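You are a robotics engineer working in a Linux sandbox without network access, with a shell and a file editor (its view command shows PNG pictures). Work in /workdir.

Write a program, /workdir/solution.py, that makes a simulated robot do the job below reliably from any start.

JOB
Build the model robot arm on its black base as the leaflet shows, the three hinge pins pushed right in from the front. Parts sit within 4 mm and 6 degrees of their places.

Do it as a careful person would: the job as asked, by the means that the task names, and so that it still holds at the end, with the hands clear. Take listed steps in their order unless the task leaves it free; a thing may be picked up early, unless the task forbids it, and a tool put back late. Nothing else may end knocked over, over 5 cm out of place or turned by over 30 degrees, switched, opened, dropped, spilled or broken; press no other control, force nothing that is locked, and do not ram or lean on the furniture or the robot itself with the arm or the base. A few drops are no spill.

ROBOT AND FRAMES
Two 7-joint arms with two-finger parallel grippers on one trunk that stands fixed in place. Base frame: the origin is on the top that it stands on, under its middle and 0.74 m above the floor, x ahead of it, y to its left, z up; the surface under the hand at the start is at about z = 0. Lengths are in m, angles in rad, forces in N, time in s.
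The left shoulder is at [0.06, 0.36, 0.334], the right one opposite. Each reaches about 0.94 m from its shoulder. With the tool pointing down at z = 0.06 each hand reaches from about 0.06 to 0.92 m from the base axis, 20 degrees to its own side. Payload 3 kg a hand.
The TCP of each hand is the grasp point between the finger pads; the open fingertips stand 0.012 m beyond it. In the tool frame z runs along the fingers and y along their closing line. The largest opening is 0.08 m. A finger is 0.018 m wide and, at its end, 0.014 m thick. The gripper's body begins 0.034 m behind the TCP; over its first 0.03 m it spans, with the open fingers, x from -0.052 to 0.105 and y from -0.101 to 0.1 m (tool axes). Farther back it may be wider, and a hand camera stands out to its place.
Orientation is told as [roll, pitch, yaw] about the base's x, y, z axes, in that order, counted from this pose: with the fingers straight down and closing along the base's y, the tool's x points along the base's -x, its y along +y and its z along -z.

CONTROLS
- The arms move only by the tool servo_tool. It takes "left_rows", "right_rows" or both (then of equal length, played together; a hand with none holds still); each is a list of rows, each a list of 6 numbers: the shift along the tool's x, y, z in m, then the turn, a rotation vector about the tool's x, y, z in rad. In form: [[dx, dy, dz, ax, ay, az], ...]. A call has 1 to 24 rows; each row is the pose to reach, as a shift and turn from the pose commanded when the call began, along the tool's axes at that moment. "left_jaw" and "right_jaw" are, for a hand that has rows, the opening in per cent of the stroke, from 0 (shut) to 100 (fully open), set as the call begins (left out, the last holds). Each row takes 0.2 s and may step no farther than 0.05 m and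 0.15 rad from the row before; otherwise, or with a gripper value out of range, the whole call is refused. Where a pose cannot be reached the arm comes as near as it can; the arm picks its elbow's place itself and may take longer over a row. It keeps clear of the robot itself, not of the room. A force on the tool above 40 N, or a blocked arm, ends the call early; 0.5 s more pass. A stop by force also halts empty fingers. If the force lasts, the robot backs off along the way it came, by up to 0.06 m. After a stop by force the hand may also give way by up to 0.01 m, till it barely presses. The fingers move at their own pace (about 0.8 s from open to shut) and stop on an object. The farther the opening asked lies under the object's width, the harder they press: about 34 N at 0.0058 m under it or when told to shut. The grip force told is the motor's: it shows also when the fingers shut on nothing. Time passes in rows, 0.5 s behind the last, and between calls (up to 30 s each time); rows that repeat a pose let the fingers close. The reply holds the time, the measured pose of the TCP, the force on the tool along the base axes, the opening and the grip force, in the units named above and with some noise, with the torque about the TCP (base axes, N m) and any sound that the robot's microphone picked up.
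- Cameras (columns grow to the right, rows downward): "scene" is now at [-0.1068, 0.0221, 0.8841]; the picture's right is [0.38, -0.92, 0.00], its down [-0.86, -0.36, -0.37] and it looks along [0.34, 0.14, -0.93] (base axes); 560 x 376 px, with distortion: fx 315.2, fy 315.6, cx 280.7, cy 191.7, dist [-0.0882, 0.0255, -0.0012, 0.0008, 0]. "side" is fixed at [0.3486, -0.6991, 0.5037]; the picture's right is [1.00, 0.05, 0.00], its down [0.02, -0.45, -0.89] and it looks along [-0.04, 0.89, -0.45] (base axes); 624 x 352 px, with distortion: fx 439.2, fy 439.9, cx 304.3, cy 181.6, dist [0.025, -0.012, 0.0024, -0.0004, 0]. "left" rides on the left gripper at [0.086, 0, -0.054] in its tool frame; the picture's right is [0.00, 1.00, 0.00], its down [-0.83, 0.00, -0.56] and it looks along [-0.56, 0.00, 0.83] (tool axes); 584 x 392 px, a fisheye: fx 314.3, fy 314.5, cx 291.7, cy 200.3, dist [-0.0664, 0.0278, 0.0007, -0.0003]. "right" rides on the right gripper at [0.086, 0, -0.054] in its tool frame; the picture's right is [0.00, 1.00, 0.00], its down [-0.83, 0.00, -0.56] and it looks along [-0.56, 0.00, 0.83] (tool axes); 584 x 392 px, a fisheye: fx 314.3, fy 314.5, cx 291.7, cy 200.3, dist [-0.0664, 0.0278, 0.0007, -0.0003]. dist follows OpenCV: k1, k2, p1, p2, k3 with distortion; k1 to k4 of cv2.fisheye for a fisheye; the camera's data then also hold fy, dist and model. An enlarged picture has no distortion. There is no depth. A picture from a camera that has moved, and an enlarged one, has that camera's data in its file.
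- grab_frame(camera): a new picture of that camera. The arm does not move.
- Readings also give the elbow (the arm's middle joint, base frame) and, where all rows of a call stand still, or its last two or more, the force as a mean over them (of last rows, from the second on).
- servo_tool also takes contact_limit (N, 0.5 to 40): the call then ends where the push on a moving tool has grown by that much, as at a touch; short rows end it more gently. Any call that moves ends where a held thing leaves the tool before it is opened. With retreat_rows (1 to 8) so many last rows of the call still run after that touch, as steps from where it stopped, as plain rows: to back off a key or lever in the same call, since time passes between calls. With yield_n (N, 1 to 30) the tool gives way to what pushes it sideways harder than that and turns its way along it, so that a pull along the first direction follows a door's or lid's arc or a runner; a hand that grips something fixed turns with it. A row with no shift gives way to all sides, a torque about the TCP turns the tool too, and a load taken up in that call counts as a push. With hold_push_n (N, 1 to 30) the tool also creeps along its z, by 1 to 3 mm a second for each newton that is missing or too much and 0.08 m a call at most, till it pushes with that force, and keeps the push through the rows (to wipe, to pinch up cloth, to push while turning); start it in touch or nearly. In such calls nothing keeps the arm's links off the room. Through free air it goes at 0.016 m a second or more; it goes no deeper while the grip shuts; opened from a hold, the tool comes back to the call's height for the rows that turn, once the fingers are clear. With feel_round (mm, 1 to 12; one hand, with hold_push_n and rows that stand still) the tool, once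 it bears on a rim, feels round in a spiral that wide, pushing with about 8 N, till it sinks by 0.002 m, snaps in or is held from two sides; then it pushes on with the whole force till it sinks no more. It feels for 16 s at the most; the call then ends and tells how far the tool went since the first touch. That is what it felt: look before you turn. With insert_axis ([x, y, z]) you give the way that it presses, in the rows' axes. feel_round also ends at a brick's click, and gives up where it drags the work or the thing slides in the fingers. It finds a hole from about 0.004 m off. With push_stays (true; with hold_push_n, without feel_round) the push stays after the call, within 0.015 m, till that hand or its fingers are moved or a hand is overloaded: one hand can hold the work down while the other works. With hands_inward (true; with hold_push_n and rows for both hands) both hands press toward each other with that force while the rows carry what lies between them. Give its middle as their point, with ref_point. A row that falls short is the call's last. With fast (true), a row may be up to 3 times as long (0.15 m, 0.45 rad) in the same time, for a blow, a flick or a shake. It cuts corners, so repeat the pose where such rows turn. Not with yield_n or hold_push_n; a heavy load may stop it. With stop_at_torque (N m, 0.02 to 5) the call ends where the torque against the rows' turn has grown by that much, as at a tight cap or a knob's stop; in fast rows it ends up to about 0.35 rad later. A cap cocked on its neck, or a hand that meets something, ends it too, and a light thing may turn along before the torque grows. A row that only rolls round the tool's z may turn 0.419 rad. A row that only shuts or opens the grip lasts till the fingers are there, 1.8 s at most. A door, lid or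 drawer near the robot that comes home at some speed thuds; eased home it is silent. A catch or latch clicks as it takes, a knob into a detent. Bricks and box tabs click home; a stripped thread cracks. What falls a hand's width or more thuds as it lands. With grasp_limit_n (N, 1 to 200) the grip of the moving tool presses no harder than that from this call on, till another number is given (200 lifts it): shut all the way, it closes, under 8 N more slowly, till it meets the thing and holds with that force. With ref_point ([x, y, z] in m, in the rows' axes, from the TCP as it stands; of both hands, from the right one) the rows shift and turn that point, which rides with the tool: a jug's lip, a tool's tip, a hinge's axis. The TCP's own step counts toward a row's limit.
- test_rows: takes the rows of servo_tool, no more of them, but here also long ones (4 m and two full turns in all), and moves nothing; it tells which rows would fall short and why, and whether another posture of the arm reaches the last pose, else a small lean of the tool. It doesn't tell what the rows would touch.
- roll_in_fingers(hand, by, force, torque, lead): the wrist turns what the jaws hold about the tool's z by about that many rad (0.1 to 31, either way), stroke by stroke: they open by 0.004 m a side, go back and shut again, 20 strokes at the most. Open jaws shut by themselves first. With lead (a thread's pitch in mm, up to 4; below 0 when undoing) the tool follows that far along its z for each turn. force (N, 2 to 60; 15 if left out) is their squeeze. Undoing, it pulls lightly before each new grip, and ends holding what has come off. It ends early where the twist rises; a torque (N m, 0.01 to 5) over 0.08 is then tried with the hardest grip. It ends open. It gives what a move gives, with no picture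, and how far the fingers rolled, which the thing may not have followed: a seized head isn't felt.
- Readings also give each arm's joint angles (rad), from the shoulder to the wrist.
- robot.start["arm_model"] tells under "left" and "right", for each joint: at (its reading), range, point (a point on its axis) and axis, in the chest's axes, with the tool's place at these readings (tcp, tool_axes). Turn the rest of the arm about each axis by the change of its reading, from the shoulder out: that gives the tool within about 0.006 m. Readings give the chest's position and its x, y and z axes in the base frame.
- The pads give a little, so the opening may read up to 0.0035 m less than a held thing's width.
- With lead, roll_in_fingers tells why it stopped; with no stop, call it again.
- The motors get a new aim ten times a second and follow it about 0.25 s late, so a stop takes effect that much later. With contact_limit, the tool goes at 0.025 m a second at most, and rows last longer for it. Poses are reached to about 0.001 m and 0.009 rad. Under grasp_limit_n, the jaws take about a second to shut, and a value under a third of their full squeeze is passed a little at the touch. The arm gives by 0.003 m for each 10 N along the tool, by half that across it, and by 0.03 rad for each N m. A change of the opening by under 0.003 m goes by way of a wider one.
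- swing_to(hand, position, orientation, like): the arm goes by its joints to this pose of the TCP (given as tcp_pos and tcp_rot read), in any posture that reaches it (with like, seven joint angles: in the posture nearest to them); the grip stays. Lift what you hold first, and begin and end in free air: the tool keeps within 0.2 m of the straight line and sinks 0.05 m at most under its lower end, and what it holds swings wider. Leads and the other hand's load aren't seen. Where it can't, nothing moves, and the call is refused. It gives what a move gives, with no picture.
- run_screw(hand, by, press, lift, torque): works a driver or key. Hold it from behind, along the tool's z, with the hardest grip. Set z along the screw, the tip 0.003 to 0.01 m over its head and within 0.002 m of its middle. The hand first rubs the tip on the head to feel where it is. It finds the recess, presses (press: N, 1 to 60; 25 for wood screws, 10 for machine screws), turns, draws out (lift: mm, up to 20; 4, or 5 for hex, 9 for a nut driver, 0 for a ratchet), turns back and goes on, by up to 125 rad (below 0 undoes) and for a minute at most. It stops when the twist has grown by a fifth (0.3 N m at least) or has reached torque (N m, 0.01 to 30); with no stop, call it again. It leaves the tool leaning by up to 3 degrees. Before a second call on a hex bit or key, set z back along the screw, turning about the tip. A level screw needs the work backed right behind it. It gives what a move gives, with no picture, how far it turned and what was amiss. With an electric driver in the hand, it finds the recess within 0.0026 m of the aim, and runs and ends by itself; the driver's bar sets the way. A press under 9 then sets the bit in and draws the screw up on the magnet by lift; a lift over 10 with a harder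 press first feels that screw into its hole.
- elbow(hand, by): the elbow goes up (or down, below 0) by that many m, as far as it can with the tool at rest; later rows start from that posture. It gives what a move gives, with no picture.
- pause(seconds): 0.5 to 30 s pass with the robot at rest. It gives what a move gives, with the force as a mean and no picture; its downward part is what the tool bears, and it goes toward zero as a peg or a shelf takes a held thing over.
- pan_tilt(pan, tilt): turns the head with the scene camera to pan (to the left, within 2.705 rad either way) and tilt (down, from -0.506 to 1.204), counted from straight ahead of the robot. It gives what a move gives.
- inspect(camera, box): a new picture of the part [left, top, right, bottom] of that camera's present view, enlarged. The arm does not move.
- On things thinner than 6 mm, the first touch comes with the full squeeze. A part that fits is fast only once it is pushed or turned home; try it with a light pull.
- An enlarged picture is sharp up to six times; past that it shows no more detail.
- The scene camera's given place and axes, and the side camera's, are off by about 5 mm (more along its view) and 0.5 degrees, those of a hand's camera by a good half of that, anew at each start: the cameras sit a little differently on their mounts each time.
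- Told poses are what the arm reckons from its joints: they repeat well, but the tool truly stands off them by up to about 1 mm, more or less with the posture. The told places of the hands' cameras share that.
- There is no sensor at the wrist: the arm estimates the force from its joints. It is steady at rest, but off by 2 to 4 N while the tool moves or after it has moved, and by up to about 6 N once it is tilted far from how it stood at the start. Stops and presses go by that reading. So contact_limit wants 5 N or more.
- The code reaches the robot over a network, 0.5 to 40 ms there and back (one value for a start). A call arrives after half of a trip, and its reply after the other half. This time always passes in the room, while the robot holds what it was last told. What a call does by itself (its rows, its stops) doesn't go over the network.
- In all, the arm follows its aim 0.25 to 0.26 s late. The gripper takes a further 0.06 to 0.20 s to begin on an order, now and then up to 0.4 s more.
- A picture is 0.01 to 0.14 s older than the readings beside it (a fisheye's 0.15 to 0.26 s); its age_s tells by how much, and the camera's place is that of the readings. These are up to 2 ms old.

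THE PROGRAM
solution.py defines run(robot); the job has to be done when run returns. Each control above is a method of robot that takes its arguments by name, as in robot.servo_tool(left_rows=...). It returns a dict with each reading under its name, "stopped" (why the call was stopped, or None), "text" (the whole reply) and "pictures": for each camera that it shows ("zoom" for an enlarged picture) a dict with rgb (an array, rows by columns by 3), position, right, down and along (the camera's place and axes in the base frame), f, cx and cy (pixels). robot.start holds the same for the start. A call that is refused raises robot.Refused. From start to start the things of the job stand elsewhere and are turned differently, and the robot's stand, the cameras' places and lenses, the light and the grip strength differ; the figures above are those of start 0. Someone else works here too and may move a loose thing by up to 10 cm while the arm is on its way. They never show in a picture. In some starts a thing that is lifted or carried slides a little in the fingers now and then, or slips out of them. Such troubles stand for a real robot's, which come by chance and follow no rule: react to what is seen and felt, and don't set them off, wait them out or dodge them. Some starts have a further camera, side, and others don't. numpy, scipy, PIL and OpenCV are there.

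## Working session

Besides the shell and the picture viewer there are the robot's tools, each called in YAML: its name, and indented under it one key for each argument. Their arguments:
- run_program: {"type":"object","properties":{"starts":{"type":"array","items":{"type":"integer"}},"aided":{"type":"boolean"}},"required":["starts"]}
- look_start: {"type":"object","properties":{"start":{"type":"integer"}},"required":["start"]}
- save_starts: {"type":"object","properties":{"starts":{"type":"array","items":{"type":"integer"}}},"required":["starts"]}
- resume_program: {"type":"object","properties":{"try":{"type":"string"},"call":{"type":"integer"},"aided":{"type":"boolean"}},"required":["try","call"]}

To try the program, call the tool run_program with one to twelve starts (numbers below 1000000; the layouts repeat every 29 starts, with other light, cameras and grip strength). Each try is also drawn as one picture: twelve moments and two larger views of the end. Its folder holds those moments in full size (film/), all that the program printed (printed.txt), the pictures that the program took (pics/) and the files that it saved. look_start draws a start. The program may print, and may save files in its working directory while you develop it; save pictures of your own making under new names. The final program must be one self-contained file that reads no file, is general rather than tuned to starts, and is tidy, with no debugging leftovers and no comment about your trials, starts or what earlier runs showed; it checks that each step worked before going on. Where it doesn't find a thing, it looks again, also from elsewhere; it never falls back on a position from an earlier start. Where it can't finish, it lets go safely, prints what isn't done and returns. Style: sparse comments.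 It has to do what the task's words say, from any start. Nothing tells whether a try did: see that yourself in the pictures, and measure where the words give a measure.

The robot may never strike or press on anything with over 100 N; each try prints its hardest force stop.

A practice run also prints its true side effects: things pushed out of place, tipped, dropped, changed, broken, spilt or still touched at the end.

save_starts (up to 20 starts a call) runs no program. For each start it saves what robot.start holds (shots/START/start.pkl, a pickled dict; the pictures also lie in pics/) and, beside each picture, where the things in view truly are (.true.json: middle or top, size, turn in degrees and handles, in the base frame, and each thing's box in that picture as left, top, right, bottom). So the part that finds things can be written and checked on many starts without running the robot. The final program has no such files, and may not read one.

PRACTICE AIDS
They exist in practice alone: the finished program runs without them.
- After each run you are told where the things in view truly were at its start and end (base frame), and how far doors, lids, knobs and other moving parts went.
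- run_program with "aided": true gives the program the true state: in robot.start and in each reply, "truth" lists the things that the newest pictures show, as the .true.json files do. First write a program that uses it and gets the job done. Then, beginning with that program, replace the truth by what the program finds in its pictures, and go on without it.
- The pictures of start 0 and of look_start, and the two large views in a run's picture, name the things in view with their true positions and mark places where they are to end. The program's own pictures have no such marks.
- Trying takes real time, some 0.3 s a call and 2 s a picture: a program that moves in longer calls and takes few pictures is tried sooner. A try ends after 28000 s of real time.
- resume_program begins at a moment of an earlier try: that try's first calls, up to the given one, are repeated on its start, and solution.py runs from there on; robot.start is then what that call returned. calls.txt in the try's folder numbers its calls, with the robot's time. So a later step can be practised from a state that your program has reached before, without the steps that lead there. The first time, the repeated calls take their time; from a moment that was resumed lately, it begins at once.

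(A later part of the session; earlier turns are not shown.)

```bash
cd /workdir && wc -l src/*.py dev/hooks.py
```

```text
   272 src/a_geom.py
   156 src/b_parts.py
   225 src/c_vision.py
   166 src/d_body.py
   422 src/e_plan.py
   184 src/f_hand.py
   189 src/g_survey.py
   264 src/h_bench.py
   114 src/i_planner.py
   266 src/j_handler.py
    45 src/k_job.py
    48 dev/hooks.py
  2351 total
```

```bash
cd /workdir && cat src/a_geom.py src/b_parts.py
```

```text
"""Builds the model robot arm of the leaflet: find a part, plan a grip, measure it in the hand, fit it, check it."""
import copy
import functools
import heapq
import itertools

import cv2
import numpy as np
from scipy.linalg import block_diag
from scipy.spatial import ConvexHull
from scipy.spatial.transform import Rotation

MM = 1e-3
DEG = np.pi / 180
EX, EY, EZ = np.eye(3)


# ---------------------------------------------------------------- geometry

def _plane_turn(angle, i, j):
    angle = np.asarray(angle, float)
    R = np.zeros(angle.shape + (3, 3))
    R[..., 3 - i - j, 3 - i - j] = 1
    R[..., i, i] = R[..., j, j] = np.cos(angle)
    R[..., j, i] = np.sin(angle)
    R[..., i, j] = -np.sin(angle)
    return R


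def rx(angle):
    return _plane_turn(angle, 1, 2)


def ry(angle):
    return _plane_turn(angle, 2, 0)


def rz(angle):
    return _plane_turn(angle, 0, 1)


def unit(v):
    return v / (np.linalg.norm(v, axis=-1, keepdims=True) + 1e-12)


def dot(a, b):
    return np.einsum("...i,...i->...", a, b)


def turn(rotvec):
    return cv2.Rodrigues(np.array(rotvec, float))[0]


def rotvec(R):
    sine = (R[..., [2, 0, 1], [1, 2, 0]] - R[..., [1, 2, 0], [2, 0, 1]]) / 2
    size = np.sqrt(dot(sine, sine)) + 1e-15
    angle = np.arctan2(size, (np.einsum("...ii", R) - 1) / 2)
    return Rotation.from_matrix(R).as_rotvec() if angle.max() > 3 else sine * (angle / size)[..., None]


def swing_between(a, b):
    axis = np.cross(a, b)
    if np.linalg.norm(axis) < 1e-9:
        axis = np.cross(a, np.eye(3)[np.argmin(abs(a))])
    return turn(unit(axis) * np.arccos(np.clip(a @ b, -1, 1)))


def pose(R=None, p=(0, 0, 0)):
    T = np.eye(4)
    if R is not None:
        T[:3, :3] = R
    T[:3, 3] = p
    return T


def inv(T):
    return pose(T[:3, :3].T, -T[:3, :3].T @ T[:3, 3])


def apply(T, points):
    return points @ T[:3, :3].T + T[:3, 3]


def shifted(T, v):
    return pose(T[:3, :3], T[:3, 3] + v)


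def twisted(T, twist, about):
    R = turn(twist[3:])
    return pose(R @ T[:3, :3], about + R @ (T[:3, 3] - about) + twist[:3])


def twist_to(A, B, about):
    """The twist about a point that takes pose A to pose B."""
    D = B @ inv(A)
    return np.r_[apply(D, about) - about, rotvec(D[:3, :3])]


def blend(A, B, t):
    R = A[:3, :3] @ turn(t * rotvec(A[:3, :3].T @ B[:3, :3]))
    return pose(R, A[:3, 3] + t * (B[:3, 3] - A[:3, 3]))


def gap(A, B):
    return np.linalg.norm(A[:3, 3] - B[:3, 3]), np.linalg.norm(rotvec(A[:3, :3].T @ B[:3, :3]))


def heading(T):
    return np.arctan2(T[1, 0], T[0, 0])


# ---------------------------------------------------------------- shapes (given in mm)

class Solid:
    """A convex piece of a part."""

    def __init__(self, corners, colour=None, bevel=0.0, rounding=0.0):
        self.colour, self.bevel, self.rounding = colour, bevel * MM, rounding * MM
        self.hull = ConvexHull(np.asarray(corners, float) * MM)
        self.corners = self.hull.points[self.hull.vertices]
        self.planes = self.hull.equations[np.unique(self.hull.equations.round(6), axis=0, return_index=True)[1]]
        self.middle = (self.corners.min(0) + self.corners.max(0)) / 2
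        self.half = self.corners.max(0) - self.middle
        self.radius = np.linalg.norm(self.corners - self.middle, axis=1).max()

    def edges(self):
        hull = self.hull
        for i, (corners, others) in enumerate(zip(hull.simplices, hull.neighbors)):
            for k, j in enumerate(others):
                n1, n2 = hull.equations[i, :3], hull.equations[j, :3]
                if j > i and n1 @ n2 < 1 - 1e-6:
                    a, b = hull.points[np.delete(corners, k)]
                    yield a, b, n1, n2

    def hides(self, points, eye):
        ray = eye - points
        along = np.clip(dot(self.middle - points, ray) / dot(ray, ray), 0, 1)
        near = np.linalg.norm(points + along[:, None] * ray - self.middle, axis=1) < self.radius + MM
        out = points[near] @ self.planes[:, :3].T + self.planes[:, 3] - 0.08 * MM
        rate = ray[near] @ self.planes[:, :3].T
        t = -out / np.where(abs(rate) < 1e-12, 1e-12, rate)
        hidden = np.zeros(len(points), bool)
        hidden[near] = np.where(rate < 0, t, 0).max(1, initial=0) < np.where(rate >= 0, t, 1).min(1, initial=1)
        return hidden

    def distance(self, points):
        return (points @ self.planes[:, :3].T + self.planes[:, 3]).max(-1)

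    def skin(self, spacing):
        """Points spread evenly over the surface, corners first."""
        points = [self.corners]
        for a, b, _, _ in self.edges():
            points.append(np.linspace(a, b, int(np.linalg.norm(b - a) / spacing * 3) + 2))
        for a, b, c in self.hull.points[self.hull.simplices]:
            n = int(max(np.linalg.norm(b - a), np.linalg.norm(c - a)) / spacing * 2) + 2
            u, v = np.triu_indices(n)
            points.append(a + np.outer(u, b - a) / (n - 1) + np.outer(n - 1 - v, c - a) / (n - 1))
        points = np.vstack(points)
        return points[np.unique(np.floor(points / spacing + 0.37), axis=0, return_index=True)[1]]


def box(x, y, z, colour=None, bevel=0.0):
    x, y, z = (v if isinstance(v, tuple) else (-v, v) for v in (x, y, z))
    return Solid(list(itertools.product(x, y, z)), colour, bevel)


def circle(radius, sides=40):
    a = (np.arange(sides) + 0.5) * 2 * np.pi / sides
    return radius * (1 + (np.pi / sides) ** 2 / 3) * np.c_[np.cos(a), np.sin(a)]


def rectangle(u, v, cut=0.0):
    (u0, u1), (v0, v1) = (w if isinstance(w, tuple) else (-w, w) for w in (u, v))
    if not cut:
        return np.array([(u0, v0), (u1, v0), (u1, v1), (u0, v1)], float)
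    return np.array([(u0 + cut, v0), (u1 - cut, v0), (u1, v0 + cut), (u1, v1 - cut),
                     (u1 - cut, v1), (u0 + cut, v1), (u0, v1 - cut), (u0, v0 + cut)], float)


def lift(outline, axis, level):
    return np.insert(np.asarray(outline, float), axis, level, axis=1)


def prism(outline, axis, levels, colour=None, bevel=0.0):
    return Solid(np.vstack([lift(outline, axis, level) for level in levels]), colour, bevel)


def lathe(profile, colour=None, bevel=0.0, at=(0, 0)):
    corners = np.vstack([lift(circle(r) + at, 2, z) for r, z in profile])
    return Solid(corners, colour, bevel, max(r for r, _ in profile))


def mouth(outline, axis, level, side, hosts=(0,), steep=0.2):
    """The rim of a hole in the face of the host solids that looks along one axis."""
    return lift(outline, axis, level) * MM, side * np.eye(3)[axis], hosts, steep


def band(radius, level, hosts):
    """The line round a cylinder where its colour changes."""
    return lift(circle(radius), 2, level) * MM, lift(circle(1), 2, 0), hosts, 0.25


class Hider:
    """Convex solids that block the view."""

    def __init__(self, solids):
        self.solids = solids
        corners = np.vstack([s.corners for s in solids])
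        self.corners = corners[ConvexHull(corners).vertices]
        self.middle = (corners.min(0) + corners.max(0)) / 2
        self.radius = np.linalg.norm(corners - self.middle, axis=1).max()

    def hides(self, points, eye):
        return np.any([s.hides(points, eye) for s in self.solids], axis=0)


class Shape(Hider):
    """Convex solids and hole rims, with points sampled along all their edges."""

    def __init__(self, solids, mouths=(), spacing=1.0 * MM):
        super().__init__(solids)
        self.mouths = mouths
        rows = []

        def add(a, b, n1, n2, bevel, hosts, steep, rim):
            length = np.linalg.norm(b - a)
            trim = bevel if length > 6 * MM else 0
            n = max(1, round((length - 2 * trim) / spacing))
            along = (b - a) / length
            points = a + along * (trim + (np.arange(n)[:, None] + 0.5) / n * (length - 2 * trim))
            rest = np.r_[along, n1, n2, bevel, sum(1 << h for h in hosts), steep, rim, length / n]
            rows.append(np.c_[points, np.tile(rest, (n, 1))])

        for k, solid in enumerate(solids):
            for edge in solid.edges():
                add(*edge, solid.bevel, (k,), 0.12, -1)
        for k, (outline, normal, hosts, steep) in enumerate(mouths):
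            for a, b, n in zip(outline, np.roll(outline, 1, axis=0), np.broadcast_to(normal, outline.shape)):
                add(a, b, n, n, 0.0, hosts, steep, k)
        rows = np.vstack(rows)
        hosts = rows[:, 13].astype(int)
        for k, solid in enumerate(solids):
            keep = (solid.distance(rows[:, :3]) > 0.08 * MM) | (hosts >> k & 1 > 0)
            rows, hosts = rows[keep], hosts[keep]
        self.points, self.tangent, self.n1, self.n2 = (rows[:, i:i + 3].copy() for i in (0, 3, 6, 9))
        self.bevel, self.steep, self.length = rows[:, 12], rows[:, 14], rows[:, 16]
        self.hosts, self.rim = hosts, rows[:, 15].astype(int)
        self.bend = dot(self.n1, self.n2)
        self.luck = (np.arange(len(rows)) * 0.6180339887) % 1

    def distance(self, points):
        return np.min([s.distance(points) for s in self.solids], axis=0)

    def outline(self, eye, spacing):
        """Edge points seen from eye: place, tangent, outward normal (zero on inner edges) and rim number."""
        i = np.flatnonzero(self.luck * spacing < self.length)
        view = unit(eye - self.points[i])
        f1, f2 = dot(view, self.n1[i]), dot(view, self.n2[i])
        contour = f1 * f2 < 0
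        inner = (np.minimum(f1, f2) > self.steep[i]) & ((self.bend[i] < 0.85) | (self.rim[i] >= 0))
        keep = contour | inner
        i, view, contour = i[keep], view[keep], contour[keep]
        mean = self.n1[i] + self.n2[i]
        across = unit(np.cross(self.tangent[i], view))
        across *= np.sign(dot(across, mean))[:, None]
        normal = np.where(contour[:, None], across, unit(mean))
        points = self.points[i] + self.bevel[i, None] * (normal - mean / (1 + self.bend[i, None]))
        seen = np.ones(len(i), bool)
        for k, solid in enumerate(self.solids):
            test = seen & (self.hosts[i] >> k & 1 == 0)
            seen[test] = ~solid.hides(self.points[i[test]], eye)
        return points[seen], self.tangent[i[seen]], (normal * contour[:, None])[seen], self.rim[i[seen]]


# ---------------------------------------------------------------- the kit and the leaflet

def at(x=0.0, y=0.0, z=0.0, R=None):
    return pose(R, np.array([x, y, z]) * MM)


def spins(n):
    return [pose(rz(2 * np.pi * k / n)) for k in range(n)]


class Pinch:
    """A place on a part for the pads: middle (mm), closing axis, width (mm) and how unwelcome it is."""

    def __init__(self, middle, axis, width, cost=0.0):
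        self.middle, self.axis, self.width, self.cost = np.array(middle) * MM, axis, width * MM, cost


class Kind:
    """A sort of part: the turns that leave it the same, how it may lie, and the slots it has for other parts."""

    def __init__(self, name, shape, turns=None, pinches=(), count=1, stance=None, sides=(), slots=(), twins=()):
        self.name, self.shape, self.pinches, self.count, self.slots = name, shape, pinches, count, slots
        self.stances = [pose(swing_between(down, -EZ), (shape.corners @ down).max() * EZ)
                        for down in unit(np.array([-EZ, *sides]))]
        if stance is not None:
            self.stances[0] = stance
        self.round = turns is None
        self.turns = np.array(spins(24) if self.round else turns)
        self.twins = [np.eye(4), *twins]

    def nearest(self, T, wanted):
        """The pose that is the same as T for this part and nearest to the wanted one."""
        if self.round:
            return pose(swing_between(wanted[:3, 2], T[:3, 2]) @ wanted[:3, :3], T[:3, 3])
        return max(T @ self.turns, key=lambda S: np.trace(S[:3, :3].T @ wanted[:3, :3]))


def cross_hole(x, z, half, hosts=(0,)):
    return [mouth(circle(4.6) + (x, z), 1, side * half, side, hosts) for side in (-1, 1)]


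HALF_TURN_X, HALF_TURN_Y, HALF_TURN_Z = (pose(R(np.pi)) for R in (rx, ry, rz))
LEVEL = rx(np.pi / 2)

BASE = Kind("base", Shape(
    [box((-72.2, 60), 50, (0, 17.9), "black", 0.6), lathe([(32.9, 17), (32.9, 35.6)], "black", 0.6),
     box(12, 12, (35, 64), "grey", 1.0)],
    [mouth(circle(6.55) + (-52.4, 0), 2, 17.9, 1)]), spins(1), [Pinch((0, 0, 52), EY, 24), Pinch((0, 0, 52), EX, 24)])

RING = Kind("dial ring", Shape(
    [lathe([(29.5, 0), (29.5, 10)], "yellow", 0.6)],
    [mouth(rectangle(12.5, 12.5), 2, 10, 1), mouth(rectangle(12.5, 12.5), 2, 0, -1)]), spins(4),
    [Pinch(rz(a * DEG) @ (x, 0, z), rz(a * DEG) @ EY, 59, cost + 0.1 * (a > 0))
     for x, z, cost in ((0, 11, 0.0), (0, 13.5, 0.5), (7, 13.5, 1.0)) for a in range(0, 90, 15)])

TURRET = Kind("turret", Shape(
    [lathe([(31, 0), (31, 25.5)], "grey", 0.8), box(23, 20, (25, 64), "grey", 0.6)]
    + [prism([(-23, 25), (23, 25), (23, 64), (17, 70), (-17, 70), (-23, 64)], 1, (s * 10.4, s * 20), "grey", 0.6)
       for s in (-1, 1)],
    cross_hole(0, 50.3, 20, (1, 2, 3))
    + [mouth(rectangle(18.6, 10.6), 2, 64, 1, (1,)), mouth(rectangle(12.5, 12.5), 2, 0, -1)]), spins(2),
    [Pinch((0, 0, 54), EY, 40), Pinch((0, 0, 42), EY, 40, 0.2), Pinch((0, 0, 52), EX, 46, 0.1),
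     Pinch((0, 0, 42), EX, 46, 0.3)], sides=[EZ, (0, 4, 1)])

LOWER_ARM = Kind("lower arm", Shape(
    [prism(rectangle(18, 55.2, 2.1), 1, (-10, 10), "teal", 1.0)], cross_hole(0, 31.1, 10) + cross_hole(0, -31.1, 10)),
    [np.eye(4), HALF_TURN_X, HALF_TURN_Y, HALF_TURN_Z],
    [Pinch((0, y, z), EX, 36, cost) for z, cost in ((40, 0.0), (28, 0.1), (16, 0.3), (0, 0.5)) for y in (-4, 4)]
    + [Pinch((0, 0, 42), EY, 20, 0.2), Pinch((0, 0, 20), EY, 20, 0.4)], stance=at(z=10, R=LEVEL), sides=[EX, EZ])

ELBOW = Kind("elbow housing", Shape(
    [box(24, 20, (5, 78), "grey", 0.6), lathe([(16, 77), (16, 90)], "grey", 0.8),
     prism([(-23, -16), (-23, 16), (-66, 16), (-70, 12), (-70, -12), (-66, -16)], 2, (42, 56), "grey", 1.0)]
    + [prism([(-24, 5), (-19, 0), (19, 0), (24, 5), (24, 9), (-24, 9)], 1, (s * 10.4, s * 20), "grey", 0.6)
       for s in (-1, 1)],
    cross_hole(0, 18, 20) + [mouth(circle(6.6), 2, 90, 1, (1,)), mouth(circle(6.6) + (-53.1, 0), 2, 56, 1, (2,)),
                             mouth(rectangle(10.3, (49.9, 70.3)), 0, 24, 1), mouth(rectangle(18.6, 10.6), 2, 5, -1)]),
    spins(1),
    [Pinch((0, 0, 65), EY, 40), Pinch((0, 0, 52), EY, 40, 0.2), Pinch((0, 0, 36), EY, 40, 0.4),
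     Pinch((0, -6, 27), EX, 48, 0.8), Pinch((0, 6, 27), EX, 48, 0.8)]
    + [Pinch((0, 0, z), rz(a * DEG) @ EY, 32, 1.0) for a in range(0, 180, 15) for z in (87.5, 90.5)], sides=[EY, -EY, EX])

FOREARM = Kind("forearm", Shape(
    [box((-23.2, 20.8), 16, 16, "teal", 3.5), box(53, 10, 10, "teal", 1.0)], cross_hole(36.7, 0, 10, (1,))),
    spins(1),
    [Pinch((x, 0, 0), EY, 32, cost) for x, cost in ((8, 0.0), (0, 0.1))]
    + [Pinch((x, 0, 7), EY, 32, 0.3) for x in (-10, 0, 8)]
    + [Pinch((42, 0, 2), EY, 20, 0.5), Pinch((-40, 0, 2), EY, 20, 1.0), Pinch((8, 0, 0), EZ, 32, 0.5)], sides=[EY],
    twins=[HALF_TURN_Z, pose(LEVEL), pose(LEVEL) @ HALF_TURN_Y])

WRIST = Kind("wrist housing", Shape(
    [prism(np.r_[circle(20) + (52, 0), [(0, 20), (0, -20)]], 2, (-18, 18), "grey", 0.6)],
    cross_hole(16, 0, 20) + [mouth(circle(10.5) + (54, 0), 2, 18 * s, s) for s in (-1, 1)]
    + [mouth(rectangle(10.3, 10.3), 0, 0, -1)]), spins(1),
    [Pinch((38, 0, 0), EY, 40), Pinch((28, 0, 0), EY, 40, 0.1), Pinch((32, 0, 0), EZ, 36, 0.5)]
    + [Pinch((x, 0, 9), EY, 40, 0.3) for x in (12, 30, 48)], sides=[EY, -EX])

MOTOR = Kind("axis motor", Shape(
    [lathe([(14, 16.5), (14, 38), (12, 40)], "black"), lathe([(14, 10.1), (14, 16.5)], "metal", 0.4),
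     lathe([(3.2, 0), (6, 2.4), (6, 11)], "metal")], [band(14, 16.5, (0, 1))]),
    pinches=[Pinch((0, 0, 27), EY, 28), Pinch((0, 0, 34), EY, 28, 0.2)], count=3, sides=[EX, EZ])

FLANGE = Kind("tool flange", Shape(
    [lathe([(15, 24.5), (15, 35.2), (14.2, 36)], "grey"), lathe([(8.5, 0), (10, 1.5), (10, 25)], "metal")],
    [mouth(circle(7.5), 2, 36, 1)]),
    pinches=[Pinch((0, 0, 35), EY, 30), Pinch((0, 0, 38.5), EY, 30, 0.2), Pinch((0, 0, 30), EY, 30, 0.5)],
    sides=[(23, 0, -5), EZ])

PIN = Kind("hinge pin", Shape(
    [lathe([(8.9, 43.2), (8.9, 54.8), (7.7, 56)], "blue"), lathe([(1.4, 0), (4, 5), (4, 44)], "metal")]),
    pinches=[Pinch((0, 0, 54), EY, 18), Pinch((0, 0, 57), EY, 18, 0.3)], count=3, stance=at(z=14, R=LEVEL),
    sides=[(39, 0, -5), EZ])

STYLUS = Kind("stylus", Shape(
    [lathe([(7, 66), (7, 82), (5, 84)], "red"), lathe([(1.5, 0), (5, 10), (5, 67)], "red")]),
    pinches=[Pinch((0, 0, 77), EY, 14), Pinch((0, 0, 80), EY, 14, 0.1)], stance=at(z=4), sides=[(28, 0, -1)])

RACK = Kind("parts rack", Shape(
    [box(135, 20, (0, 14), "white"), lathe([(9.5, 13), (9.5, 36)], "white", at=(122, 0))],
    [mouth(circle(r) + (x, 0), 2, 14, 1) for x, r in ((-103, 6.6), (-45, 6.6), (13, 6.6), (69, 10.5))]), spins(1),
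    slots=[(STYLUS, at(122, 0, 4))])

PIN_REST = Kind("pin rest", Shape(
    [box(75, 16, (0, 10), "white")]
    + [box(x, 16, (9, 16), "white") for x in ((-75, -54.5), (-45.5, -4.5), (4.5, 45.5), (54.5, 75))]), spins(2),
    slots=[(PIN, S @ at(x, 25.6, 14, LEVEL)) for x in (-50, 0, 50) for S in spins(2)])

PARTS = (RING, LOWER_ARM, FOREARM, ELBOW, TURRET, WRIST, MOTOR, FLANGE, STYLUS, PIN)
KIT = (BASE, RACK, PIN_REST, *PARTS)


class Step:
    """A part's place on its host, the way it goes in (host's axes) and how deep (mm)."""

    def __init__(self, title, kind, host, place, way, depth):
        self.title, self.kind, self.host, self.place, self.way, self.depth = title, kind, host, place, way, depth * MM


LEAFLET = (
    Step("dial ring", RING, BASE, at(z=36), -EZ, 28),
    Step("turret", TURRET, BASE, at(z=46), -EZ, 18),
    Step("lower arm", LOWER_ARM, TURRET, at(z=81.3), -EZ, 44),
    Step("shoulder pin", PIN, TURRET, at(0, 23, 50.3, LEVEL), EY, 43),
    Step("elbow housing", ELBOW, LOWER_ARM, at(z=13.1), -EZ, 42),
    Step("elbow pin", PIN, ELBOW, at(0, 23, 18, LEVEL), EY, 43),
    Step("base motor", MOTOR, BASE, at(-52.4, 0, 8), -EZ, 10),
    Step("shelf motor", MOTOR, ELBOW, at(-53.1, 0, 46), -EZ, 10),
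    Step("top motor", MOTOR, ELBOW, at(0, 0, 80), -EZ, 10),
    Step("forearm", FOREARM, ELBOW, at(47.2, 0, 60), -EX, 30),
    Step("wrist housing", WRIST, FOREARM, at(20.8), -EX, 32),
    Step("wrist pin", PIN, WRIST, at(16, 23, 0, LEVEL), EY, 43),
    Step("tool flange", FLANGE, WRIST, at(54, 0, -6.5), -EZ, 24.5),
    Step("stylus", STYLUS, FLANGE, at(z=-30), -EZ, 66),
)
```

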